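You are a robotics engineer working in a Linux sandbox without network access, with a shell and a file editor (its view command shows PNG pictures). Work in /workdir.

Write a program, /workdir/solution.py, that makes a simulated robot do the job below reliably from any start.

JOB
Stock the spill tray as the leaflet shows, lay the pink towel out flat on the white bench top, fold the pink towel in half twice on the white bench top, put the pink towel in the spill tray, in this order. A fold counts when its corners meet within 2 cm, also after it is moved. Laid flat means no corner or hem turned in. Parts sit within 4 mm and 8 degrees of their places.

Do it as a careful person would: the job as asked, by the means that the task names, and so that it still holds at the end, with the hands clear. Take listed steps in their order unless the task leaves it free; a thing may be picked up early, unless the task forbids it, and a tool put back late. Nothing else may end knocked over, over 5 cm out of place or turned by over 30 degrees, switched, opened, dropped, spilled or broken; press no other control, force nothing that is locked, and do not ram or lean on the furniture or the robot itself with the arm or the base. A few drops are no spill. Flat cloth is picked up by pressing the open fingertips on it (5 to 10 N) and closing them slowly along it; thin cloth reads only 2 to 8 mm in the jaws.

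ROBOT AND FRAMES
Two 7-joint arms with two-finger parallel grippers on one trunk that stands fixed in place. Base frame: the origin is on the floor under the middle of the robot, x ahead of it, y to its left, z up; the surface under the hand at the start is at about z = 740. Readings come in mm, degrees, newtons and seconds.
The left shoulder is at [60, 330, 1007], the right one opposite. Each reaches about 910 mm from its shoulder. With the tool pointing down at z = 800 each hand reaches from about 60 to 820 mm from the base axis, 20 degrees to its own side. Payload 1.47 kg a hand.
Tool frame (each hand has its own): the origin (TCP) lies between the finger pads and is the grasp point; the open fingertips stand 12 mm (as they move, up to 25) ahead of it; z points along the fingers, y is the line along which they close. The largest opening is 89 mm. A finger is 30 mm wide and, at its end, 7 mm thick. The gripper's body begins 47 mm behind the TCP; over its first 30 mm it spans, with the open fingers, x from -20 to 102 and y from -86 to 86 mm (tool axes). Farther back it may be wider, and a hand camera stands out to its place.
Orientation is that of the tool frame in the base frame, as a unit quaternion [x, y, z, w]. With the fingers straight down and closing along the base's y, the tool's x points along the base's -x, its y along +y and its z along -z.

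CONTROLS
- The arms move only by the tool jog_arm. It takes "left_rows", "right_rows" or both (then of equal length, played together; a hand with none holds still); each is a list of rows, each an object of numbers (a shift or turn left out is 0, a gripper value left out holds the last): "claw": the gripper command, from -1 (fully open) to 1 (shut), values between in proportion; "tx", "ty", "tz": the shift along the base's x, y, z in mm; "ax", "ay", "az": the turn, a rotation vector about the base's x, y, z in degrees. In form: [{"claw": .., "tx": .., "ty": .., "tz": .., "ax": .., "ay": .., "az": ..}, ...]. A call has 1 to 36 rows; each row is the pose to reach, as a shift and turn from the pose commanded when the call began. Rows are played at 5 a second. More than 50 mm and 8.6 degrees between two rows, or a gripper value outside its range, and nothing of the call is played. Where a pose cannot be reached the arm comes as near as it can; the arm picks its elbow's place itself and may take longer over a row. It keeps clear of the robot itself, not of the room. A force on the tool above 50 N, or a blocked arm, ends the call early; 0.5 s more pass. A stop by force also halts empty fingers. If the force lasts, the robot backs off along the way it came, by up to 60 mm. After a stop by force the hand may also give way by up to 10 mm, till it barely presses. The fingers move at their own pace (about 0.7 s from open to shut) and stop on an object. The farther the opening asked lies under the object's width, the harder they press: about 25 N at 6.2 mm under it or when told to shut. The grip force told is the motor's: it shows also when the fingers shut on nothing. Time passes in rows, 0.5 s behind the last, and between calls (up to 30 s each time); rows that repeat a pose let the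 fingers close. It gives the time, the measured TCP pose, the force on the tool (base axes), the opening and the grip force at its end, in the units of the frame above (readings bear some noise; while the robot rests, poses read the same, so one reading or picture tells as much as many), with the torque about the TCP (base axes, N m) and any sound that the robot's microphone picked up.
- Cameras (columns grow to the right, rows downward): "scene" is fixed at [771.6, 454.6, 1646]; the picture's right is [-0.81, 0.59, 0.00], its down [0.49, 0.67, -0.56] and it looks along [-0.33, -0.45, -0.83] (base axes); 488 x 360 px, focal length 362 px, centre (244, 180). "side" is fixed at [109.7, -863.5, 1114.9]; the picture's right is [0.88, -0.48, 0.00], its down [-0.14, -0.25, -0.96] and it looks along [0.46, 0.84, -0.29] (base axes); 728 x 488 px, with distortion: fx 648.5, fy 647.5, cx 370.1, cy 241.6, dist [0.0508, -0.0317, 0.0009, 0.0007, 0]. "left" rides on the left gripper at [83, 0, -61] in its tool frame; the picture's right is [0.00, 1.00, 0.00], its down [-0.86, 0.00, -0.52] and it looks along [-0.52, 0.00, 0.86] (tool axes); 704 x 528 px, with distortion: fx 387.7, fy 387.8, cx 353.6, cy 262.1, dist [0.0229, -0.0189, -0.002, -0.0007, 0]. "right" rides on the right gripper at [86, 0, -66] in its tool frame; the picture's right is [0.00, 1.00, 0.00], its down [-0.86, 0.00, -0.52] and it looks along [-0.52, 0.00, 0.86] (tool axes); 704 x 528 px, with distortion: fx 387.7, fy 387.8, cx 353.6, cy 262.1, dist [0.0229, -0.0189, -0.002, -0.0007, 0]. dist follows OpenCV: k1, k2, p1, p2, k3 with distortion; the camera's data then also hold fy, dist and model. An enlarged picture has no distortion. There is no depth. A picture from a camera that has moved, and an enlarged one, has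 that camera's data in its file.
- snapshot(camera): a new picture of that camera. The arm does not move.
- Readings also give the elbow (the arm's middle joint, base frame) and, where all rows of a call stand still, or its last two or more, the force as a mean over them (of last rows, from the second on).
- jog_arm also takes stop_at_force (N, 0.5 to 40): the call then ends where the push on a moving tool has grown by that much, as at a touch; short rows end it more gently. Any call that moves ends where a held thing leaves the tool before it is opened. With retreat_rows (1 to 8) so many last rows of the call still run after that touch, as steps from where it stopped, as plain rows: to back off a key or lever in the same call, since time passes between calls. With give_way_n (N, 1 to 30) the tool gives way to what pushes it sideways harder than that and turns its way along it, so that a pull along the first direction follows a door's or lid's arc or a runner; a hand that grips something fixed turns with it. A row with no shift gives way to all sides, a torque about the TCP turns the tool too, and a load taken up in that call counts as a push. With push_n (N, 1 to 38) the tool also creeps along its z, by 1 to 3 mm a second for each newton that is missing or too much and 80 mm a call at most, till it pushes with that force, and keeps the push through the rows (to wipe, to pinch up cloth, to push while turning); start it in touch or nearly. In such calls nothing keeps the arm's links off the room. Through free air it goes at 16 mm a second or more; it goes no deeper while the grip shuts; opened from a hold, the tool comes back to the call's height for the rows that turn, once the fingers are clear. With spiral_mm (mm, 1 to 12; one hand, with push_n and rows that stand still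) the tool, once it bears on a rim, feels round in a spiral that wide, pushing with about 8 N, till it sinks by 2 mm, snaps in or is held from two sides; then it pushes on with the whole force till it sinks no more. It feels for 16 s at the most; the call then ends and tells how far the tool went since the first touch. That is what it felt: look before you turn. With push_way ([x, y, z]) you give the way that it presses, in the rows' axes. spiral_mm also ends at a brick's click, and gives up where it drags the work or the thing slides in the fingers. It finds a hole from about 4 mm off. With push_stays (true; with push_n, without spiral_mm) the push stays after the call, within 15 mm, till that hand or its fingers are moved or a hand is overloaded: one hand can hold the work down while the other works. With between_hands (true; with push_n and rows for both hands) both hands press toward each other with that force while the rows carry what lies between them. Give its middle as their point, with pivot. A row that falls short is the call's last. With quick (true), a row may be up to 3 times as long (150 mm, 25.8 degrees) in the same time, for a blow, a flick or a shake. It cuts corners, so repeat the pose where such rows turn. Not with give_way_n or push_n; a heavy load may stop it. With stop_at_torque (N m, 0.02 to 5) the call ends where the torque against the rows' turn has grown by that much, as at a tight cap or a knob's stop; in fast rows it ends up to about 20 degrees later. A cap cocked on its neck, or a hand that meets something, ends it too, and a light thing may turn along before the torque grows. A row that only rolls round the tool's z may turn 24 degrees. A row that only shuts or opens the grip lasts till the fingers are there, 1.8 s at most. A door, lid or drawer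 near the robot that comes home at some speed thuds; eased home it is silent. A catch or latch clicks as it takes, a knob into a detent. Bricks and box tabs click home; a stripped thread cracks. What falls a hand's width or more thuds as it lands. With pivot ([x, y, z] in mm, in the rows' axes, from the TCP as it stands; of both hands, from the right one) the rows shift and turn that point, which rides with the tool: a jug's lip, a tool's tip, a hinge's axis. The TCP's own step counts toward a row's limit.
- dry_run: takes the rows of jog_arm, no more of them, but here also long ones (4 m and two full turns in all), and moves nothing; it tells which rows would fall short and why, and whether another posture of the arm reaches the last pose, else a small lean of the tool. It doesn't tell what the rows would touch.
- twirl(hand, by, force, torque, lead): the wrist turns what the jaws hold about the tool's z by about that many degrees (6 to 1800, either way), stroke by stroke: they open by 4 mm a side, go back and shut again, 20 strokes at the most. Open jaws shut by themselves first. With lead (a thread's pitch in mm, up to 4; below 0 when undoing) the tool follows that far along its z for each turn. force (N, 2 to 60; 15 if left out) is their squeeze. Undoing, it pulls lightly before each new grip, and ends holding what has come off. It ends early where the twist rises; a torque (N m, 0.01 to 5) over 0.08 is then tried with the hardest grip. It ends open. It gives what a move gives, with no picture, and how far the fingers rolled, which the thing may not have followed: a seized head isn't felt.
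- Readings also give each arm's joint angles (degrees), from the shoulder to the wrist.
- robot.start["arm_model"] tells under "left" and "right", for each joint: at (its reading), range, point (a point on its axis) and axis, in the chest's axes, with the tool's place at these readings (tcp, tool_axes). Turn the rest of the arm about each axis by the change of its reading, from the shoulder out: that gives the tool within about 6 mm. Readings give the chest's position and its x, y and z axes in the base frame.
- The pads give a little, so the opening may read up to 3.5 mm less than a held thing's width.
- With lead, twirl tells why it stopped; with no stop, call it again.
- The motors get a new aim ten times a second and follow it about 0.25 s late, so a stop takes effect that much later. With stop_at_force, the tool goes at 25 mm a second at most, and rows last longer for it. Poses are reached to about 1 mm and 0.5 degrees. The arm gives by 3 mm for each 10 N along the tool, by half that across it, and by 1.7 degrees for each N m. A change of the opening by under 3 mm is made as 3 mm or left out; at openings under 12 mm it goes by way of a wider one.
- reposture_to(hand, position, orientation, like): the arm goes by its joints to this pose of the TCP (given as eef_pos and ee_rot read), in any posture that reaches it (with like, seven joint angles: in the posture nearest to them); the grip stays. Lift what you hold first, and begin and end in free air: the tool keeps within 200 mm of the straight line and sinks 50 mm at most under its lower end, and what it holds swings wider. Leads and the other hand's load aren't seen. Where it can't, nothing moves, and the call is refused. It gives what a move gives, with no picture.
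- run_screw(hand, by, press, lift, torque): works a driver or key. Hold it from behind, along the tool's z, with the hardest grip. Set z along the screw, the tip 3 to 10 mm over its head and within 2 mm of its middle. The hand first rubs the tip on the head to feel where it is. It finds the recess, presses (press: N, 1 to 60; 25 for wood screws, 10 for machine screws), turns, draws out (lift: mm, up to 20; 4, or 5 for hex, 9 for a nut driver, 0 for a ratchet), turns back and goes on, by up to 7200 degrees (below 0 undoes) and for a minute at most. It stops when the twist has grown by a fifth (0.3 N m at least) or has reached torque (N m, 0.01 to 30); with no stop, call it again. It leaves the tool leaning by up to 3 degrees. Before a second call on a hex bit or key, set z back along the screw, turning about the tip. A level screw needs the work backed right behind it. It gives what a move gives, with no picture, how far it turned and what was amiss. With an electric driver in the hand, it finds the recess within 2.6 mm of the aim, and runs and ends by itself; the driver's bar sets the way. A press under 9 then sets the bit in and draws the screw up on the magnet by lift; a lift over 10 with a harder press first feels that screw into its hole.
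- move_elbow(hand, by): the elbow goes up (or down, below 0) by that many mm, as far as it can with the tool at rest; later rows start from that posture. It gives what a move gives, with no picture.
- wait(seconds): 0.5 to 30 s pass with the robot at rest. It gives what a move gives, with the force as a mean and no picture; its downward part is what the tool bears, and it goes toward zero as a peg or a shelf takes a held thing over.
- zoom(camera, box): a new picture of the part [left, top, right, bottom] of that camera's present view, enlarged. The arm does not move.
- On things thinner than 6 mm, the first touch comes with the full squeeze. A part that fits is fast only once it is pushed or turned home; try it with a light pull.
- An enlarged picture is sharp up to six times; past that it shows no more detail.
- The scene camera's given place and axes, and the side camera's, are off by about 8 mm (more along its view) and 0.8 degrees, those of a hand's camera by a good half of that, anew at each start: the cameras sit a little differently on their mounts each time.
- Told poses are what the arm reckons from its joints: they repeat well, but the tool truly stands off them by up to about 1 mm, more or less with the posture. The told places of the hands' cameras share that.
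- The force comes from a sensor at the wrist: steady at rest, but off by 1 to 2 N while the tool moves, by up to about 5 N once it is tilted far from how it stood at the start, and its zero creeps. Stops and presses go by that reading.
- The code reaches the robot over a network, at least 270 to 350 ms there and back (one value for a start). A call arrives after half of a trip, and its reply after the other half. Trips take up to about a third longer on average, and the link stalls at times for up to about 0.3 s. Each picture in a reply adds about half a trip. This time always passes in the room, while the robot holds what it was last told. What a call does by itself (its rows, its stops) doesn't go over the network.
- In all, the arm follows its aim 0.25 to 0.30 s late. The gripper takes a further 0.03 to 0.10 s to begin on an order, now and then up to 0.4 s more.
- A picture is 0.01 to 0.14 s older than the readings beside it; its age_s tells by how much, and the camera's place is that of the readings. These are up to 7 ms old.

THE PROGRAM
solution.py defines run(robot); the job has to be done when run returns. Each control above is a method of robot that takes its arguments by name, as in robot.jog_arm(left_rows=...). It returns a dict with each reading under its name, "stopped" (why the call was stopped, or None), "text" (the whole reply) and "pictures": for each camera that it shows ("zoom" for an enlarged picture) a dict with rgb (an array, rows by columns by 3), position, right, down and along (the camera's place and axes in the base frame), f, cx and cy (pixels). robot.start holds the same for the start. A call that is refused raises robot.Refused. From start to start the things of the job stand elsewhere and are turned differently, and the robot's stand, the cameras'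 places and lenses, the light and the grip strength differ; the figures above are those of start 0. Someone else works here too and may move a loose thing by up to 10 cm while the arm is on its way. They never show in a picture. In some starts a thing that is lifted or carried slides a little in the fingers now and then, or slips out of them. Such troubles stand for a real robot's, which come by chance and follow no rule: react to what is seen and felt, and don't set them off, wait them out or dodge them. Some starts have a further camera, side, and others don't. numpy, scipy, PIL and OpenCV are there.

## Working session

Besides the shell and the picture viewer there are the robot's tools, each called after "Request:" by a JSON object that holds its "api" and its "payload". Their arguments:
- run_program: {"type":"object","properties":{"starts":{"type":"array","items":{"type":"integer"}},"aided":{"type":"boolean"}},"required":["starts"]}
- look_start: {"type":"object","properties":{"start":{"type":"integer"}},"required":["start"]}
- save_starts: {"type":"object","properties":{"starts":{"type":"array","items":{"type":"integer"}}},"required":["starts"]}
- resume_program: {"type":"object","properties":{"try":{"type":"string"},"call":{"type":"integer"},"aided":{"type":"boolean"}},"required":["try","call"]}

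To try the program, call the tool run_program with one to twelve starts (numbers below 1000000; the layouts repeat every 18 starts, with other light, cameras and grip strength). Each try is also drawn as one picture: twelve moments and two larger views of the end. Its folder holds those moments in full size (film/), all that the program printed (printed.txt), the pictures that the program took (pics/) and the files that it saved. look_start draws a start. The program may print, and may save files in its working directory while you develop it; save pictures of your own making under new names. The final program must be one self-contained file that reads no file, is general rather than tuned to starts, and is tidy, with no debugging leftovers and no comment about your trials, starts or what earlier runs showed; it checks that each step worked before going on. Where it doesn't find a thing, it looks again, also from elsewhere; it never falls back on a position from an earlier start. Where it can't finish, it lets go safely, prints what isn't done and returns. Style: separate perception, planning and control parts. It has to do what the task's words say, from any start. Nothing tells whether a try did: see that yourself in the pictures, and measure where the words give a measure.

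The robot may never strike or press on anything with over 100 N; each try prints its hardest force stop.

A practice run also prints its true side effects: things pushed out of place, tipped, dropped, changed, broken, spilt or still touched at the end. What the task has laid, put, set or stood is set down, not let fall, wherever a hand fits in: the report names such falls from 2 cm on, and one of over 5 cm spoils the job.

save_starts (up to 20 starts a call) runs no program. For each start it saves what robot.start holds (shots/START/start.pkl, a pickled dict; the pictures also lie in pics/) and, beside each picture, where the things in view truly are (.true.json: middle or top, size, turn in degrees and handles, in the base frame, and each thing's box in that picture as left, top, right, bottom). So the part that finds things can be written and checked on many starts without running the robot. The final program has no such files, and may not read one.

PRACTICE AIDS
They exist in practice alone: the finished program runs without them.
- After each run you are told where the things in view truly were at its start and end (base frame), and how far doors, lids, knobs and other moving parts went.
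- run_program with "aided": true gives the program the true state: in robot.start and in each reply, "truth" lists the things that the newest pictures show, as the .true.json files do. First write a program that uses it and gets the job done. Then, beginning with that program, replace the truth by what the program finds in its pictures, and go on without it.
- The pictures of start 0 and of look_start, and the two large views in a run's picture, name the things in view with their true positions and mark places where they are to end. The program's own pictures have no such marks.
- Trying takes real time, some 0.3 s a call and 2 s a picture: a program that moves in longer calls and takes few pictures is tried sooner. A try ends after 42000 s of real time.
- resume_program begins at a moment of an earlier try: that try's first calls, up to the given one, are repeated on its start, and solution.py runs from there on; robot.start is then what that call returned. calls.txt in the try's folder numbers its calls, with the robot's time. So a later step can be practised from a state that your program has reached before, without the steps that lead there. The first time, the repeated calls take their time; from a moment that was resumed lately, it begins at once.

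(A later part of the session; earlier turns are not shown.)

```bash
cd /workdir && cat src/e_cloth.py src/m_control.py src/p_bench.py
```

```text
# ======================================================================================
# Perception: the towel
# ======================================================================================

OUTLINE_STEP = 2.0
# Size and allowed misfit of the towel when flat, folded once and folded twice.
TOWEL_SHAPES = (((TOWEL_LONG, TOWEL_SHORT), (13.0, 16.0, 20.0)),
                ((TOWEL_LONG, TOWEL_SHORT / 2), (20.0, 18.0, 26.0)),
                ((TOWEL_LONG / 2 - 6, TOWEL_SHORT / 2), (30.0, 20.0, 26.0)))


@dataclass(frozen=True)
class Tip:
    """A spot where the towel's outline juts out. doubt is the log of the odds against its being a bare corner."""
    xy: np.ndarray
    inward: np.ndarray
    doubt: float


@dataclass(frozen=True)
class Cloth:
    """The towel's outline from above, evenly spaced and anticlockwise; seen is False where it may go on unseen."""
    outline: np.ndarray
    seen: np.ndarray
    view: View

    @property
    def is_whole(self):
        return self.seen.mean() > 0.985

    @property
    def middle(self):
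        return middle_of(self.outline)

    @property
    def cover(self):
        return area_of(self.outline) / (TOWEL_LONG * TOWEL_SHORT)

    @property
    def is_doubled(self):
        """Whether it lies roughly as if folded, so that what looks like one corner is two or four."""
        return any(np.all(np.less(self.misfit(size), (50, 26, 60))) for size, _ in TOWEL_SHAPES[1:])

    def tips(self):
        before, after = (np.degrees(np.arctan2(*(np.roll(self.outline, steps, 0) - self.outline).T[::-1]))
                         for steps in (14, -14))
        angles = (before - after) % 360
        peaks = (angles < 140) & (angles == ndimage.minimum_filter1d(angles, 25, mode="wrap")) & self.seen
        return [Tip(self.outline[k], heading(after[k] + angles[k] / 2), self.doubt_at(k)) for k in np.flatnonzero(peaks)]

    def doubt_at(self, index):
        """A corner is square and sharp, and the cloth about it is smooth; a fold's end is blunt, round or creased."""
        legs = [np.take(self.outline, index + side * np.arange(3, 14), 0, mode="wrap") - self.outline[index]
                for side in (-1, 1)]
        (first, first_foot), (second, second_foot) = (np.polyfit(np.arange(len(leg)), leg, 1) for leg in legs)
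        angle = (bearing(first) - bearing(second)) % 360
        if not 65 < angle < 150:
            return -0.3 if angle < 90 else 8.0
        meeting = first_foot + first * np.linalg.solve(np.array([first, -second]).T, second_foot - first_foot)[0]
        roundness = np.linalg.norm(self.outline - self.outline[index] - meeting, axis=1).min() * np.tan(np.radians(angle / 2))
        return float(1.0 + 0.084 * max(angle - 90, 0) + 1.05 * min(roundness, 12)
                     + 1.4 * np.log(creasing(self.view, self.outline[index])))

    def corners(self):
        """Its four outermost points, anticlockwise, the first two being the ends of a long side."""
        box = cv2.boxPoints(cv2.minAreaRect(self.outline.astype(np.float32)))
        along = unit(max(box[1] - box[0], box[2] - box[1], key=norm))
        return self.outline[np.argmax(self.outline @ (rectangle((2, 2)) @ [along, across(along)]).T, 0)]

    def misfit(self, size):
        """By how much it differs from a rectangle of this size: in its sides, its straightness and its diagonals."""
        corners = self.corners()
        sides = np.linalg.norm(np.roll(corners, -1, 0) - corners, axis=1)
        return (np.abs(sides - np.tile(size, 2)).max(), np.abs(outside_by(corners, self.outline)).max(),
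                abs(norm(corners[0] - corners[2]) - norm(corners[1] - corners[3])))

    def has_folds(self, count):
        """Whether it has the shape of the towel lying flat, or folded in half so many times."""
        size, slack = TOWEL_SHAPES[count]
        if count == 0 and (self.cover < 0.96 or sum(tip.doubt < 3.2 for tip in self.tips()) < 4):
            return False
        return bool(np.all(np.less(self.misfit(size), slack)))

    def side_facing(self, way):
        """The corners, beginning with the ends of the side that faces that way."""
        turns = [np.roll(self.corners(), -k, 0) for k in range(4)]
        return max(turns, key=lambda corners: unit(corners[0] + corners[1] - corners[2] - corners[3]) @ way)

    def edge_near(self, xy, outward):
        """The point of the outline that lies on the line through xy in that direction."""
        offsets = self.outline - xy
        near = (np.abs(offsets @ across(outward)) < 12) & (np.abs(offsets @ outward) < 45)
        return xy + outward * (np.median(offsets[near] @ outward) if near.any() else 0.0)

    def midway(self, xy, way, half):
        """The point half way between the two edges that lie about so far from xy, that way and the other."""
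        return (self.edge_near(xy + half * way, way) + self.edge_near(xy - half * way, -way)) / 2

    def shift_from(self, earlier, around, most=14):
        """How far the outline around a spot lies from an earlier one; None if it is not the same there."""
        points = self.outline[self.seen & (np.linalg.norm(self.outline - around, axis=1) < 110)]
        if len(points) < 25:
            return None
        shifts = LevelMap((-most - 2,) * 2, (most + 3,) * 2, 1.0).points.reshape(-1, 2)
        misses = np.minimum(cKDTree(earlier.outline).query(points[None] - shifts[:, None])[0], 10).mean(1)
        best = np.argmin(misses + 0.02 * np.linalg.norm(shifts, axis=1))
        return shifts[best] if misses[best] < 5.5 and norm(shifts[best]) < most else None


def towel_mask(view):
    mask = cv2.morphologyEx(tint_mask(view, PINK).astype(np.uint8), cv2.MORPH_OPEN, np.ones((2, 2)))
    return cv2.morphologyEx(mask, cv2.MORPH_CLOSE, np.ones((3, 3)))


def creasing(view, xy, radius=22.0):
    """How steeply the towel's shade changes about this spot."""
    if not hasattr(view, "creases"):
        shade = np.log(cv2.GaussianBlur(view.rgb.sum(2, dtype=np.float32), (0, 0), 1.0) + 10)
        rows, columns = np.nonzero(cv2.erode(towel_mask(view), np.ones((7, 7))))
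        view.creases = np.stack([columns, rows], 1), np.hypot(*np.gradient(shade))[rows, columns]
    pixels, slopes = view.creases
    point = at_height(xy, BENCH_Z + TOWEL_LAYER)
    near = np.linalg.norm(pixels - view.project(point), axis=1) < radius / view.pixel_size(point)
    return max(np.percentile(slopes[near], 95), 0.004) if near.sum() > 10 else 0.06


def spot_cloth(view, thickness=TOWEL_LAYER, level=BENCH_Z):
    """The towel in a picture, or None. Its outline is the foot of its near edges and the top of its far ones."""
    contours = cv2.findContours(towel_mask(view), cv2.RETR_EXTERNAL, cv2.CHAIN_APPROX_NONE)[0]
    if not contours:
        return None
    pixels = max(contours, key=cv2.contourArea)[:, 0].astype(float)
    feet, tops = (view.on_level(pixels, level + z)[:, :2] for z in (TOWEL_LAYER / 2, thickness - TOWEL_LAYER / 2))
    if not 50 ** 2 < area_of(feet) < 1000 ** 2:
        return None
    onward = ndimage.gaussian_filter1d(feet, 4, axis=0, order=1, mode="wrap")
    points = np.where(((across(onward.T).T * (feet - view.position[:2])).sum(1) < 0)[:, None], tops, feet)
    points = ndimage.gaussian_filter1d(points, 1, axis=0, mode="wrap")
    lengths = np.cumsum(np.linalg.norm(points - np.roll(points, 1, 0), axis=1))
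    x, y, seen = (np.interp(np.arange(0, lengths[-1], OUTLINE_STEP), lengths, values, period=lengths[-1])
                  for values in (*points.T, clear_pixels(view, pixels, 2)))
    return Cloth(np.stack([x, y], 1), seen > 0.99, view)

# ======================================================================================
# Control
# ======================================================================================

FULL_OPENING = 89.0
ROWS_PER_SECOND = 5.0
ROWS_PER_CALL = 36
TURN_PER_ROW = 8.0
TURN_PER_CALL = 140.0
FELL_SHORT = "the arm fell short"


def claw_for(opening):
    return float(np.clip(1 - 2 * opening / FULL_OPENING, -1, 1))


class Rig:
    """The robot's arms, grippers and cameras, in terms of poses and views."""

    def __init__(self, robot):
        self.robot = robot
        self.reading = robot.start
        self.mounts = {hand: np.zeros(6) for hand in HANDS}
        self.whites = {}

    def call(self, control, **arguments):
        reply = getattr(self.robot, control)(**arguments)
        if "left_eef_pos" in reply:
            self.reading = reply
        return reply

    def pose(self, hand):
        pos = np.array(self.reading[f"{hand}_eef_pos"], float)
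        axes = Rotation.from_quat(self.reading[f"{hand}_ee_rot"]).as_matrix()
        forearm = bearing(pos - self.reading[f"{hand}_elbow"])
        wound = forearm + SIDE[hand] * (self.reading[f"{hand}_joint angles"][6] + 180.0)
        return Pose.from_axes(pos, axes, wound)

    def opening(self, hand):
        return self.reading[f"{hand}_opening"]

    def is_gripping(self, hand):
        return self.reading[f"{hand}_gripper_force"] > 5 and self.opening(hand) > 1

    def force(self, hand):
        return np.array(self.reading.get(f"{hand}_mean force", self.reading[f"{hand}_ft_force"]), float)

    def look(self, camera):
        picture = self.call("snapshot", camera=camera)["pictures"][camera]
        white = self.whites.setdefault(camera, white_of(picture["rgb"]))
        if camera in HANDS:
            return View(picture, white, self.mounts[camera], self.pose(camera), self.opening(camera))
        return View(picture, white)

    def look_closely(self, hand, point, half):
        """An enlarged picture of what lies within so far of a point, or None if that is out of view."""
        view = self.look(hand)
        pixel, reach = view.project(point), half / view.pixel_size(point)
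        if not view.shows(pixel, reach / 2):
            return None
        box = np.clip(np.append(pixel - reach, pixel + reach), 0, view.rgb.shape[1::-1] * 2)
        picture = self.call("zoom", camera=hand, box=[int(edge) for edge in box])["pictures"]["zoom"]
        return View(picture, view.white, view.mount, view.hand_pose, view.opening)

    @staticmethod
    def row(start, pose, opening=None):
        turn = np.degrees(Rotation.from_matrix(pose.axes @ start.axes.T).as_rotvec())
        row = dict(zip(("tx", "ty", "tz", "ax", "ay", "az"), map(float, np.append(pose.pos - start.pos, turn))))
        if opening is not None:
            row["claw"] = claw_for(opening)
        return row

    def follow(self, paths, speed=220.0, openings=None, **options):
        """Take one or both hands through their waypoints, in step. Returns why it stopped early, or None."""
        openings = openings or {}
        last = {hand: self.pose(hand) for hand in paths}
        steps = []
        for waypoints in zip(*paths.values()):
            goal = dict(zip(paths, waypoints))
            count = max(rows_between(last[hand], goal[hand], speed) for hand in paths)
            steps += [{h: last[h].toward(goal[h], (k + 1) / count) for h in paths} for k in range(count)]
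            last = goal
        while steps:
            start = {hand: self.pose(hand) for hand in paths}
            count = 1
            while count < min(len(steps), ROWS_PER_CALL) and all(
                    turn_between(start[h], steps[count][h]) < TURN_PER_CALL for h in paths):
                count += 1
            rows = {f"{h}_rows": [self.row(start[h], step[h], openings.get(h)) for step in steps[:count]]
                    for h in paths}
            stopped = self.call("jog_arm", **rows, **options)["stopped"]
            if stopped:
                return stopped
            if not all(self.is_at(hand, steps[count - 1][hand], 12.0) for hand in paths):
                return FELL_SHORT
            steps = steps[count:]
        return None

    def move(self, hand, *waypoints, opening=None, **options):
        return self.follow({hand: waypoints}, openings={hand: opening}, **options)

    def play(self, paths, openings, repeat=1):
        """Go through poses that lie close together, each with its own opening and for so many rows."""
        self.call("jog_arm", **{f"{hand}_rows": [self.row(self.pose(hand), pose, opening)
                                                 for pose, opening in zip(poses, openings) for _ in range(repeat)]
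                                for hand, poses in paths.items()})

    def settle(self, hand, pose, tolerance=0.4):
        """Go the last little way to a pose."""
        for _ in range(2):
            if norm(self.pose(hand).pos - pose.pos) > tolerance:
                self.move(hand, pose, pose)

    def is_at(self, hand, pose, tolerance=6.0):
        now = self.pose(hand)
        return norm(now.pos - pose.pos) < tolerance and turn_between(now, pose) < 4

    def grip(self, openings):
        self.call("jog_arm", **{f"{hand}_rows": [{"claw": claw_for(opening)}] * 2 for hand, opening in openings.items()})

    def open_slowly(self, hands, opening):
        self.call("jog_arm", **{f"{hand}_rows": [{"claw": claw_for(step)} for step in np.linspace(
            min(self.opening(hand) + 10, opening), opening, 5)] for hand in hands})

    def press(self, hands, openings, push, drifts=None):
        """Keep these hands pushing along their fingers while they go through the openings.
        A hand's drift is its level shift for each millimetre that it has opened. True if a hand was overloaded."""
        def row(hand, opening):
            shift = max(opening - self.opening(hand), 0.0) * drifts[hand] if drifts else np.zeros(2)
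            return {"claw": claw_for(opening), "tx": float(shift[0]), "ty": float(shift[1])}

        rows = {f"{hand}_rows": [row(hand, step) for step in openings] for hand in hands}
        return "limit" in (self.call("jog_arm", push_n=push, **rows)["stopped"] or "")

    def reposture(self, hand, pose, elbow_out=False):
        """Go by the joints, into the posture with the elbow up and the forearm untwisted; or with the elbow a little
        to the side, from where the arm can stretch across the bench without the shoulder coming to its stop."""
        outward = bearing(pose.pos - SHOULDER[hand])
        like = np.array([-SIDE[hand] * outward, -15, 0, 110, 0, 85, SIDE[hand] * (pose.yaw - outward) - 180])
        if elbow_out:
            like += [-75, 35, 80, 0, -20, 0, 15]
        try:
            self.call("reposture_to", hand=hand, position=[float(v) for v in pose.pos], like=[float(v) for v in like],
                      orientation=[float(v) for v in Rotation.from_matrix(pose.axes).as_quat()])
        except self.robot.Refused:
            self.move(hand, pose)


def rows_between(first, second, speed):
    turns = Rotation.from_matrix([first.toward(second, share).axes for share in np.linspace(0, 1, 13)])
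    fastest = 12 * np.degrees((turns[1:] * turns[:-1].inv()).magnitude().max())
    return int(np.ceil(max(norm(second.pos - first.pos) * ROWS_PER_SECOND / speed, fastest / TURN_PER_ROW, 1.0)))


# ======================================================================================
# The job: getting about and looking round
# ======================================================================================

def parking(hand):
    return Pose(np.array([340.0, 480.0 * SIDE[hand], HIGH_Z]), 200.0 * SIDE[hand])


class Worker:
    """Joins the rig and what is known of the bench."""

    def __init__(self, robot):
        self.rig = Rig(robot)
        self.world = World()

    def go(self, hand, goal, opening=None, load=None, but=()):
        """Take a hand to a pose, clear of all that is known. Returns why it stopped early, or None."""
        self.park(OTHER[hand])
        if load is None and self.rig.pose(hand).pos[2] > HIGH_Z - 10:
            self.swing_over(hand, goal)
        for last_try in (False, True):
            waypoints = route(hand, self.rig.pose(hand), goal, self.world, max(opening or 0.0, self.rig.opening(hand)),
                              load, but)
            stopped = self.rig.move(hand, *waypoints, opening=opening, speed=220.0 if load is None else 110.0)
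            if stopped != FELL_SHORT or last_try:
                return stopped
            self.swing_over(hand, goal)

    def swing_over(self, hand, goal, elbow_out=False):
        """Come to high above a pose, in the arm's easiest posture."""
        self.rise(hand)
        self.rig.reposture(hand, drawn_in(hand, goal.at_z(max(HIGH_Z, goal.pos[2]))), elbow_out)

    def rise(self, hand):
        pose = self.rig.pose(hand)
        if pose.pos[2] < HIGH_Z - 10:
            self.rig.move(hand, drawn_in(hand, pose.at_z(min(pose.pos[2] + 100, HIGH_Z))),
                          drawn_in(hand, pose.at_z(HIGH_Z)))

    def park(self, hand):
        if not self.rig.is_at(hand, parking(hand)):
            self.rise(hand)
            self.rig.reposture(hand, parking(hand))

    def look_from_above(self, hand, pose):
        self.park(OTHER[hand])
        self.rise(hand)
        if self.rig.is_at(hand, parking(hand)) or self.rig.move(hand, pose, opening=FULL_OPENING):
            self.rig.reposture(hand, pose)
        if self.rig.opening(hand) < FULL_OPENING - 5:
            self.rig.grip({hand: FULL_OPENING})
        return self.rig.look(hand)

    def find_tray(self):
        """The tray's rough place, seen from above; the scene camera tells where to look first."""
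        hint = self.world.tray or spot_tray(self.rig.look("scene"))
        spots = ([hint.xy] if hint else []) + [np.array([480.0, y]) for y in (-300.0, -30.0, -560.0)]
        for _ in range(7):
            xy = spots.pop(0) if spots else np.array([480.0, -300.0])
            middle = at_height(xy, TRAY_TOP)
            view = self.look_from_above("right", viewing("right", middle, 430, middle_yaw("right", middle), slant=25))
            tray = spot_tray(view)
            if tray is not None and norm(tray.xy - xy) < 50:
                return fit_tray([view], tray, hiding=replace(self.world, tray=tray).stocked_solids())[0]
            if tray is not None:
                spots.insert(0, tray.xy)
        raise Trouble("the tray was not found")

    def calibrate_right(self):
        """See the tray from all round with the right hand, which gives its place and the camera's mount."""
        for _ in range(3):
            tray = self.find_tray()
            middle = at_height(tray.xy, TRAY_TOP)
            views = [self.look_from_above("right", viewing("right", middle, height,
                                                           middle_yaw("right", middle) + turn, aside, slant))
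                     for turn, height, aside, slant in ((-125, 420, 110, 20), (-45, 350, -90, 18),
                                                        (45, 430, -120, 24), (125, 350, 90, 18))]
            places = [place for place in (spot_tray(view, tray) for view in views) if place is not None]
            if len(places) < 3:
                continue
            rough = Place(np.median([p.xy for p in places], 0),
                          tray.yaw + np.median([wrap(p.yaw - tray.yaw) for p in places]))
            tray, mount, share = fit_tray(views, rough, free_mount=True)
            if share > 0.5:
                self.world.tray, self.rig.mounts["right"] = tray, mount
                return views
        raise Trouble("the tray could not be measured")

    def calibrate_left(self):
        """The left camera's mount, from the tray's known place."""
        middle = at_height(self.world.tray.xy, TRAY_TOP)
        views = [self.look_from_above("left", aiming("left", middle + shift, middle, twist, slant))
                 for shift, twist, slant in (([-30, 260, 330], 22, 20), ([-90, 170, 290], -22, 20))]
        rough = spot_tray(views[-1], self.world.tray)
        if rough is not None and norm(rough.xy - self.world.tray.xy) < 22:
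            _, mount, share = fit_tray(views, self.world.tray, place_doubt=0.0, free_mount=True)
            if share > 0.45:
                self.rig.mounts["left"] = mount
                return views
        return None

    def survey(self):
        """Calibrate the hand cameras and find everything on the bench."""
        for hand in HANDS:
            self.park(hand)
        for _ in range(3):
            views = self.calibrate_right()
            more = self.calibrate_left()
            if more:
                break
        else:
            raise Trouble("the left camera could not be calibrated")
        views += more + self.sweep("left") + [self.rig.look("scene")]
        self.world.leaflet = spot_leaflet(views, self.world.tray)
        self.world.front_x = spot_front_edge(views[:-1], self.world.tray)
        if self.world.leaflet is None or self.world.front_x is None:
            raise Trouble("the leaflet or the bench's edge was not found")
        self.note_things(views)

    def sweep(self, hand):
        """Pictures of a hand's half of the bench."""
        views = []
        for y in (170.0, 460.0):
            pos = np.array([540.0, SIDE[hand] * y, 1130.0])
            views.append(self.look_from_above(hand, drawn_in(hand, Pose(pos, SIDE[hand] * 270.0))))
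        return views

    def note_things(self, views, items=KIT, fallen=False):
        """Take the towel and these items to be where most of the pictures agree that they are."""
        world = self.world
        cloths = [cloth for cloth in map(spot_cloth, views) if cloth is not None and cloth.is_whole]
        if cloths:
            world.towel = hull_of(cloths[0].outline)
        for item in items:
            votes = [(score ** 3 * (1.0 if view.hand_pose else 0.5), index, frame) for index, view in enumerate(views)
                     for score, frame in spot_item(view, item, world.levels_at, fallen)[:3] if score > 0.55]
            support = [weight + sum({i: w for w, i, f in reversed(votes) if norm(f.pos - frame.pos) < 40}.values())
                       for weight, _, frame in votes]
            if votes:
                world.loose[item] = votes[int(np.argmax(support))][2]
```

```bash
cd /workdir && cat src/d_percept2.py src/q_stock.py
```

```text
# ======================================================================================
# Perception: the leaflet, the bench's edge and the items
# ======================================================================================

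def spot_leaflet(views, tray):
    """The leaflet's place, from the pattern of its eight yellow pictures, or None."""
    centres = np.array(LEAFLET_PICTURES)
    inked = (centres[:, None] + [[0, 0], [-22, -3], [22, 3], [4, 14], [-4, -14]]).reshape(-1, 2)
    blank = (centres[:, None] + [[-50.5, 0], [50.5, 0], [-50.5, 25], [50.5, -25], [0, 72], [0, -44]]).reshape(-1, 2)
    spots = on_leaflet(np.vstack([inked, blank]))
    weights = np.append(np.full(len(inked), 1 / len(inked)), np.full(len(blank), -1 / len(blank)))
    images = [cv2.blur((tint_mask(view, Tint(46, 10, 0.25)) & ~covered_by(view, [tray_solid(tray, 25)]))
                       .astype(np.float32), (3, 3)) for view in views]

    def best_of(xs, ys, yaws):
        places = np.stack(np.meshgrid(xs, ys), -1).reshape(-1, 2)
        best = (-np.inf, None)
        for yaw in yaws:
            points = Place(np.zeros(2), yaw).to_base(spots) + at_height(places, 0.0)[:, None]
            scores = sum(sample(image, view.project(points)) @ weights for view, image in zip(views, images))
            if scores.max() > best[0]:
                best = (scores.max(), Place(places[scores.argmax()], yaw))
        return best

    _, rough = best_of(np.arange(560, 1050, 16.0), np.arange(-650, 450, 16.0), np.arange(-130, -49, 8.0))
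    near = np.arange(-24, 25, 4.0)
    score, place = best_of(rough.xy[0] + near, rough.xy[1] + near, rough.yaw + np.arange(-8, 9, 2.0))
    return place if score > 0.5 else None


def spot_front_edge(views, tray):
    """The x of the bench's front edge: the first long straight edge met on the way toward the robot, or None."""
    grid = LevelMap((120, -500), (460, 420), 2.0)
    steps = []
    for view in views:
        rgb, hsv = colours(view)
        usable = ~cv2.dilate((hsv[..., 1] * hsv[..., 2] > 0.15).astype(np.uint8), np.ones((7, 7))).astype(bool)
        usable &= ~finger_mask(view) & ~covered_by(view, [tray_solid(tray, 25)])
        seen = grid.resample(view, usable, BENCH_Z) > 0.99
        flat = grid.resample(view, rgb, BENCH_Z)
        step = np.abs(flat[:, 4:] - flat[:, :-4]).max(-1)
        steps.append(np.where(seen[:, 4:] & seen[:, :-4], step, np.nan))
    steps = np.concatenate(steps)
    counts = np.isfinite(steps).sum(0)
    strength = np.array([np.nanpercentile(column, 35) if count > 100 else 0.0
                         for column, count in zip(steps.T, counts)])
    peaks = np.flatnonzero((strength > 9) & (strength == ndimage.maximum_filter1d(strength, 9)))
    return float(grid.to_xy([peaks[-1] + 2, 0])[0]) if len(peaks) else None


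def overlap(first, second):
    """Shared area over joint area of two convex outlines."""
    shared = cv2.intersectConvexConvex(first.astype(np.float32), second.astype(np.float32))[0]
    return max(shared, 0.0) / max(area_of(first) + area_of(second) - shared, 1e-6)


def middle_of(outline):
    moments = cv2.moments(np.asarray(outline, np.float32))
    return np.array([moments["m10"], moments["m01"]]) / max(moments["m00"], 1e-6)


def blobs(view, item):
    """Convex outlines of the patches of an item's colour; patches that a label parts are also given joined."""
    mask = tint_mask(view, item.tint).astype(np.uint8)
    outlines = [hull_of(contour[:, 0]) for contour in cv2.findContours(mask, cv2.RETR_EXTERNAL,
                                                                      cv2.CHAIN_APPROX_SIMPLE)[0]]
    outlines = sorted((o for o in outlines if area_of(o) > 12), key=area_of, reverse=True)[:10]
    joined = [hull_of(np.vstack(pair)) for pair in itertools.combinations(outlines, 2)
              if area_of(hull_of(np.vstack(pair))) < 3.5 * sum(map(area_of, pair))]
    return outlines + joined


def edge_share(view, solids, slack):
    """How much of these solids' outlines runs within so many millimetres of an edge in the picture, from 0 to 1."""
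    pixels, ways = map(np.concatenate, zip(*(along_outline(silhouette(view, solid), 3.0) for solid in solids)))
    reach = max(2.0, round(slack / view.pixel_size(solids[0].mean(0))))
    steps = np.arange(-reach - 1.5, reach + 1.6)
    profile = sample(colours(view)[0], pixels[:, None] + steps[None, :, None] * across(ways.T).T[:, None])
    change = np.linalg.norm(profile[:, 3:] - profile[:, :-3], axis=2).max(1)
    seen = view.shows(pixels, reach + 2)
    return float(np.clip(change[seen] / 8 - 0.5, 0, 1).sum() / max(seen.sum(), 0.7 * len(seen)))


def likeness(view, item, frame, blob):
    """How well the item in this pose explains a patch of its colour, from 0 to 1."""
    score = overlap(silhouette(view, frame.to_base(item_solid(item, tinted=True))), blob)
    if score < 0.4 or not item.tinted_from:
        return score
    return score * min(0.55 + 0.55 * edge_share(view, [frame.to_base(item_body(item))], 1.5), 1.0)


def mark_contrast(view, item, frame):
    """Above 0 where the item's mark lies at the end where this pose has it, on the side that faces the camera."""
    corners = cross_section(item.size)
    side = max((corners + np.roll(corners, 1, 0)) / 2, key=lambda xy: unit(xy) @ frame.to_local(view.position)[:2])

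    def level(height):
        patch = [[at_height(side + aside * across(unit(side)), height + up) for aside in range(-5, 6)] for up in range(-4, 5)]
        return sample(colours(view)[1], view.project(frame.to_base(patch)))[..., item.mark[1]].mean()
    return level(item.height - item.mark[0]) - level(item.mark[0])


def end_for_end(item, frame):
    return Frame(frame.to_base(item.height * UP), turn3(180 * UP) @ frame.axes)


def as_before(view, item, frame, before):
    """A lying item's pose with its top where it was before, unless its mark clearly shows otherwise."""
    if before is None or frame.axes[:, 2] @ before.axes[:, 2] > -0.9 or item.tinted_from:
        return frame
    return frame if mark_contrast(view, item, frame) > 0.12 else end_for_end(item, frame)


def attitudes(item, fallen):
    upright = [turn3(yaw * UP) for yaw in ([0.0] if item.is_round else np.arange(0.0, 180.0, 10.0))]
    lying = [turn3(yaw * UP) @ turn3([0.0, 90.0, 0.0]) @ turn3(roll * UP)
             for yaw in np.arange(0.0, 360.0 if item.tinted_from else 180.0, 6.0)
             for roll in ([0.0] if len(set(item.size)) == 1 else [0.0, 90.0])]
    return upright + lying if fallen else upright


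def spot_item(view, item, levels_at, fallen):
    """Poses in which the item may rest, best first, each with its likeness; lying ones too if it may have fallen."""
    tinted = item_solid(item, tinted=True)
    found = []
    for blob in blobs(view, item):
        middle = middle_of(blob)
        rough = view.on_level(middle, BENCH_Z + tinted[:, 2].mean())
        if not 0.1 < area_of(blob) * view.pixel_size(rough) ** 2 / (item.tinted_size[0] * np.ptp(tinted[:, 2])) < 5:
            continue
        tries = []
        for level, axes in itertools.product(levels_at(rough[:2]), attitudes(item, fallen)):
            frame = resting(item, rough[:2], axes, level)
            z = frame.to_base(tinted)[:, 2].mean()
            for _ in range(2):
                drawn = middle_of(silhouette(view, frame.to_base(tinted)))
                frame = replace(frame, pos=frame.pos + view.on_level(middle, z) - view.on_level(drawn, z))
            tries.append((likeness(view, item, frame, blob) - (0.0 if frame.is_upright else 0.05), frame))
        if tries:
            score, frame = max(tries, key=lambda entry: entry[0])
            if not frame.is_upright and not item.tinted_from and mark_contrast(view, item, frame) < 0:
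                frame = end_for_end(item, frame)
            found.append((score, frame))
    return sorted(found, key=lambda entry: -entry[0])


def spot_in_hand(view, item, held):
    """Where a held item now sits in the tool frame: it may have slid down, or swung between the pads."""
    hand = view.hand_pose
    parts = [item_body(item), at_height(cross_section(item.tinted_size), item.height)]
    patches, tinted = blobs(view, item), tint_mask(view, item.tint)

    def moved(slide, swing):
        turn = turn3([0.0, swing, 0.0])
        return Frame(turn @ (held.pos - slide * hand.axes[2]), turn @ held.axes)

    def edges(frame):
        return edge_share(view, [hand.carrying(frame).to_base(part) for part in parts], 2.0)

    def colour(frame):
        solid = hand.carrying(frame).to_base(item_solid(item, tinted=True))
        if item.tinted_from:
            inside = tinted[covered_by(view, [solid])]
            return (inside.sum() + 0.8 * 2000) / (inside.size + 2000)
        drawn = hull_of(np.minimum(silhouette(view, solid), view.rgb.shape[1::-1]))
        return max([0.0] + [overlap(drawn, patch) for patch in patches])

    def best_of(swings):
        frames = [moved(slide, swing) for slide in np.arange(0.0, 47.0, 2.0) for swing in swings]
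        return max(frames, key=lambda frame: edges(frame) + colour(frame))

    slid = best_of([0.0])
    if edges(slid) > 0.6:
        return slid
    swung = best_of(np.arange(-60.0, 61.0, 6.0))
    return swung if edges(swung) > edges(slid) + 0.15 else slid


def fit_outline(view, image, solid_at, guess, doubt):
    """Fit the numbers that place a convex solid to the edges in an image of the view.

    Returns them, and the share of the solid's outline that was seen where it should be.
    """
    guess = values = np.array(guess, float)
    steps = 0.1 * np.eye(len(guess))

    def misses(numbers):
        return np.append(outside_by(silhouette(view, solid_at(numbers)), edge), (numbers - guess) / doubt)

    def slopes(numbers):
        return np.array([(misses(numbers + step) - misses(numbers - step)) / 0.2 for step in steps]).T

    for reach in (9.0, 6.0, 4.0, 2.5):
        pixels, ways = along_outline(silhouette(view, solid_at(values)), 2.0)
        normals = -across(ways.T).T
        offsets, good = find_edges(image, pixels, normals, reach, 3.0)
        good &= clear_pixels(view, pixels, reach + 2)
        if good.sum() < 12:
            return guess, 0.0
        edge = (pixels + offsets[:, None] * normals)[good]
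        values = least_squares(misses, values, slopes, loss="cauchy", f_scale=reach / 4, max_nfev=15).x
    return values, float((np.abs(misses(values)[:len(edge)]) < 1.5).sum() / len(pixels))


def fit_top(view, item, frame):
    """An upright item's exact pose, from the edge of its top face; and the share of that edge seen."""
    def face(numbers):
        outline = cross_section(np.add(item.tinted_size, numbers[3]))
        return Place(numbers[:2], numbers[2]).to_base(at_height(outline, frame.pos[2] + item.height))

    image = np.dstack([tint_strength(view, item.tint), 0.4 * brightness(view)])
    values, share = fit_outline(view, image, face, [*frame.pos[:2], frame.yaw, 0.0],
                                np.array([50.0, 50.0, 0.01 if item.is_round else 50.0, 1.0]))
    return Frame(at_height(values, frame.pos[2]), turn3(values[2] * UP)), share if abs(values[3]) < 3.0 else 0.0


def is_seated(view, item, pocket):
    """Whether the picture shows the item's top where it is when the item stands in its pocket."""
    face = pocket.to_base(at_height(cross_section(item.tinted_size), item.height))
    top = covered_by(view, [face])
    tinted = tint_mask(view, replace(item.tint, least_saturation=0.6 * item.tint.least_saturation))
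    return bool(view.shows(view.project(face)).all() and tinted[top].mean() > 0.55
                and edge_share(view, [face], 3.0) > 0.6)


# ======================================================================================
# The job: stocking the tray
# ======================================================================================

PECKS = 2.3 * np.array([(0, 0), (1, 0), (-1, 0), (0, 1), (0, -1), (1, 1), (-1, -1), (1, -1), (-1, 1), (2, 0), (-2, 0)])


class Stocker:
    def __init__(self, worker):
        self.worker, self.rig, self.world = worker, worker.rig, worker.world

    def stock(self, item):
        """Seat an item in its pocket; if it cannot be taken for that as it is, first set it where it can."""
        for _ in range(14):
            if item in self.world.stocked:
                return
            if item not in self.world.loose:
                self.search(item)
            direct = grasps(self.world, "right", item, self.world.loose[item], for_pocket=True)
            if not direct:
                if not self.shift(item):
                    self.make_room(item)
                continue
            grasp = self.take(item, direct[0], True)
            if grasp is not None:
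                self.seat(item, grasp)
        raise Trouble(f"the {item.name} is not in its pocket")

    def shift(self, item):
        """Have either hand set the item down in a better place. False if neither can get at it."""
        options = [grasp for hand in HANDS for grasp in grasps(self.world, hand, item, self.world.loose[item])]
        grasp = self.take(item, min(options, key=lambda option: option.cost), False) if options else None
        if grasp is not None:
            self.relay(item, grasp)
        return bool(options)

    def make_room(self, item):
        """Set aside a neighbour of an item that no hand can get at; failing that, draw a lying one into the open.
        It is then looked for again."""
        loose = self.world.loose
        distances = {other: norm(frame.pos - loose[item].pos) for other, frame in loose.items() if other != item}
        if not any(self.shift(other) for other in sorted(distances, key=distances.get) if distances[other] < 130):
            frame = loose.pop(item)
            plan = None if frame.is_upright else dragging(self.world, item, frame)
            if plan:
                self.drag(*plan)

    def drag(self, hand, pose, shift):
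        self.worker.go(hand, pose.shifted(60 * UP), 0.0)
        if self.rig.move(hand, pose.shifted(-14 * UP), stop_at_force=3, speed=25):
            self.rig.move(hand, self.rig.pose(hand).shifted(shift), speed=25)
        self.rig.move(hand, self.rig.pose(hand).shifted(90 * UP), speed=80)

    def search(self, item):
        for hand in sorted(HANDS, key=lambda h: self.rig.is_at(h, parking(h))):
            self.worker.note_things(self.worker.sweep(hand) + [self.rig.look("scene")], [item], fallen=True)
            if item in self.world.loose:
                return
        raise Trouble(f"the {item.name} was not found")

    def measure(self, hand, item):
        """Look at an item from where the hand is and note it as stocked, loose or lost. Returns a loose one's pose."""
        view = self.rig.look(hand)
        before = self.world.loose.pop(item, None)
        self.follow_others(view)
        if is_seated(view, item, self.world.pocket(item)):
            self.world.stocked.append(item)
            return None
        for score, frame in spot_item(view, item, self.world.levels_at, fallen=True)[:3]:
            share = score - 0.05
            if frame.is_upright:
                frame, share = fit_top(view, item, frame)
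            if score > 0.55 and share > 0.5:
                self.world.loose[item] = as_before(view, item, frame, before)
                return self.world.loose[item]
        return None

    def follow_others(self, view):
        """Note where loose items that the picture shows clearly have been moved to."""
        for item, before in self.world.loose.items():
            for score, frame in spot_item(view, item, self.world.levels_at, fallen=True)[:1]:
                if score > 0.8 and 12 < norm(item_middle(item, frame) - item_middle(item, before)) < 130:
                    self.world.loose[item] = frame

    def take(self, item, grasp, for_pocket):
        """Look, close in and grip. Returns the grasp as made, or None if the item was not as expected."""
        hand, expected = grasp.hand, self.world.loose[item]
        self.worker.go(hand, grasp.backed_off(LOOK_BACK), FULL_OPENING)
        frame = self.measure(hand, item)
        if frame is None or norm(frame.pos - expected.pos) > 20:
            return None
        options = [option for option in grasps(self.world, hand, item, frame, for_pocket)
                   if turn_between(option.pose, grasp.pose) < 25]
        if not options:
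            return None
        grasp = min(options, key=lambda option: turn_between(option.pose, grasp.pose))
        self.rig.move(hand, grasp.backed_off(LOOK_BACK), grasp.backed_off(item.height - item.grip_height + 36.0))
        again = self.measure(hand, item)
        if again is not None and norm(item_middle(item, again) - item_middle(item, frame)) < 7:
            if not self.rig.move(hand, grasp.pose, opening=grasp.opening, stop_at_force=7):
                self.rig.settle(hand, grasp.pose)
                self.rig.grip({hand: grasp.width + 6})
                self.rig.grip({hand: grasp.width - 7})
                if self.holds(grasp):
                    return grasp
            self.rig.grip({hand: grasp.opening})
        self.rig.move(hand, grasp.backed_off(LOOK_BACK))
        return None

    def holds(self, grasp):
        return abs(self.rig.opening(grasp.hand) - grasp.width + 0.5) < 3.5

    def carry(self, item, grasp, goal):
        """Take the held item to a pose. If it is lost on the way, rise and look for it."""
        self.worker.go(grasp.hand, goal, load=grasp.held.to_base(item_solid(item)), but=[item])
        return self.still_holds(item, grasp)

    def still_holds(self, item, grasp):
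        if self.holds(grasp):
            return True
        pose = self.rig.pose(grasp.hand)
        self.rig.move(grasp.hand, drawn_in(grasp.hand, pose.shifted(60 * UP)), opening=grasp.opening)
        self.worker.look_from_above(grasp.hand, viewing(grasp.hand, at_height(pose.pos, BENCH_Z), 400, pose.yaw))
        self.measure(grasp.hand, item)
        return False

    def as_held(self, item, grasp):
        """The grasp as it now is, seen by the hand's camera."""
        return replace(grasp, pose=self.rig.pose(grasp.hand),
                       held=spot_in_hand(self.rig.look(grasp.hand), item, grasp.held))

    def relay(self, item, grasp):
        """Set the held item down where the right hand can take it better."""
        hand = grasp.hand
        goal = relay_pose(self.world, item, grasp)
        if not self.carry(item, grasp, goal.shifted(50 * UP)):
            return
        self.rig.move(hand, goal.shifted(-12 * UP), stop_at_force=3, speed=25)
        if self.still_holds(item, grasp):
            self.rig.grip({hand: grasp.opening})
            grasp = replace(grasp, pose=self.rig.pose(hand))
            frame = grasp.pose.carrying(grasp.held)
            self.world.loose[item] = resting(item, item_middle(item, frame)[:2], frame.axes)
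            self.rig.move(hand, grasp.backed_off(LOOK_BACK))

    def check_tray(self, item, grasp):
        """Refine the tray's place from a picture past the held item. False if the tray is no longer there."""
        view = self.rig.look("right")
        hiding = self.world.stocked_solids() + [view.hand_pose.carrying(grasp.held).to_base(item_solid(item))]
        tray = refine_tray(view, self.world.tray, hiding)
        self.world.tray = tray or self.world.tray
        return tray is not None

    def bring_to_pocket(self, item, grasp):
        """Bring the held item over its pocket, along the rack's free part. Returns the grasp as it then is, or None."""
        over = pocket_pose(self.world, item).shifted((TRAY_TOP - TRAY_FLOOR + 50) * UP)
        if not self.carry(item, grasp, over.shifted(35 * heading(self.world.tray.yaw))):
            return None
        if not self.check_tray(item, grasp):
            self.relay(item, replace(grasp, pose=self.rig.pose("right")))
            self.world.tray = self.worker.find_tray()
            return None
        self.rig.move("right", pocket_pose(self.world, item).at_z(over.pos[2]), speed=60)
        return self.as_held(item, grasp) if self.still_holds(item, grasp) else None

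    def seat(self, item, grasp):
        """Put the held item in its pocket and look at it there; if it will not go in, set it down again."""
        now = self.bring_to_pocket(item, grasp)
        if now is None:
            return
        swung = now.held.axes[:, 2] @ grasp.held.axes[:, 2] < 0.999
        if swung or not self.insert(item, grasp):
            if self.still_holds(item, now):
                self.relay(item, replace(now, pose=self.rig.pose("right")))
            return
        self.rig.grip({"right": grasp.width + 16})
        self.rig.move("right", self.rig.pose("right").at_z(TRAY_FLOOR + item.grip_height + LOOK_BACK + 15))
        self.rig.grip({"right": FULL_OPENING})
        self.measure("right", item)

    def insert(self, item, grasp):
        """Lower the item till it bears; while that is on the pocket's rim, lift it and try beside. False if in vain."""
        seated = pocket_pose(self.world, item)
        over = z = self.rig.pose("right").pos[2]
        for offset in PECKS:
            goal = seated.shifted(turn2(self.world.tray.yaw) @ offset)
            self.rig.move("right", self.rig.pose("right").at_z(z), goal.at_z(z), goal.at_z(z), speed=40)
            self.rig.move("right", goal.shifted(-6 * UP), stop_at_force=4, speed=25)
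            pose = self.rig.pose("right")
            if not self.holds(grasp):
                return True
            if pose.pos[2] < goal.pos[2] + 12 or pose.carrying(self.as_held(item, grasp).held).pos[2] < TRAY_FLOOR + 14:
                return True
            z = pose.pos[2] + 6
        self.rig.move("right", self.rig.pose("right").at_z(over))
        return False
```

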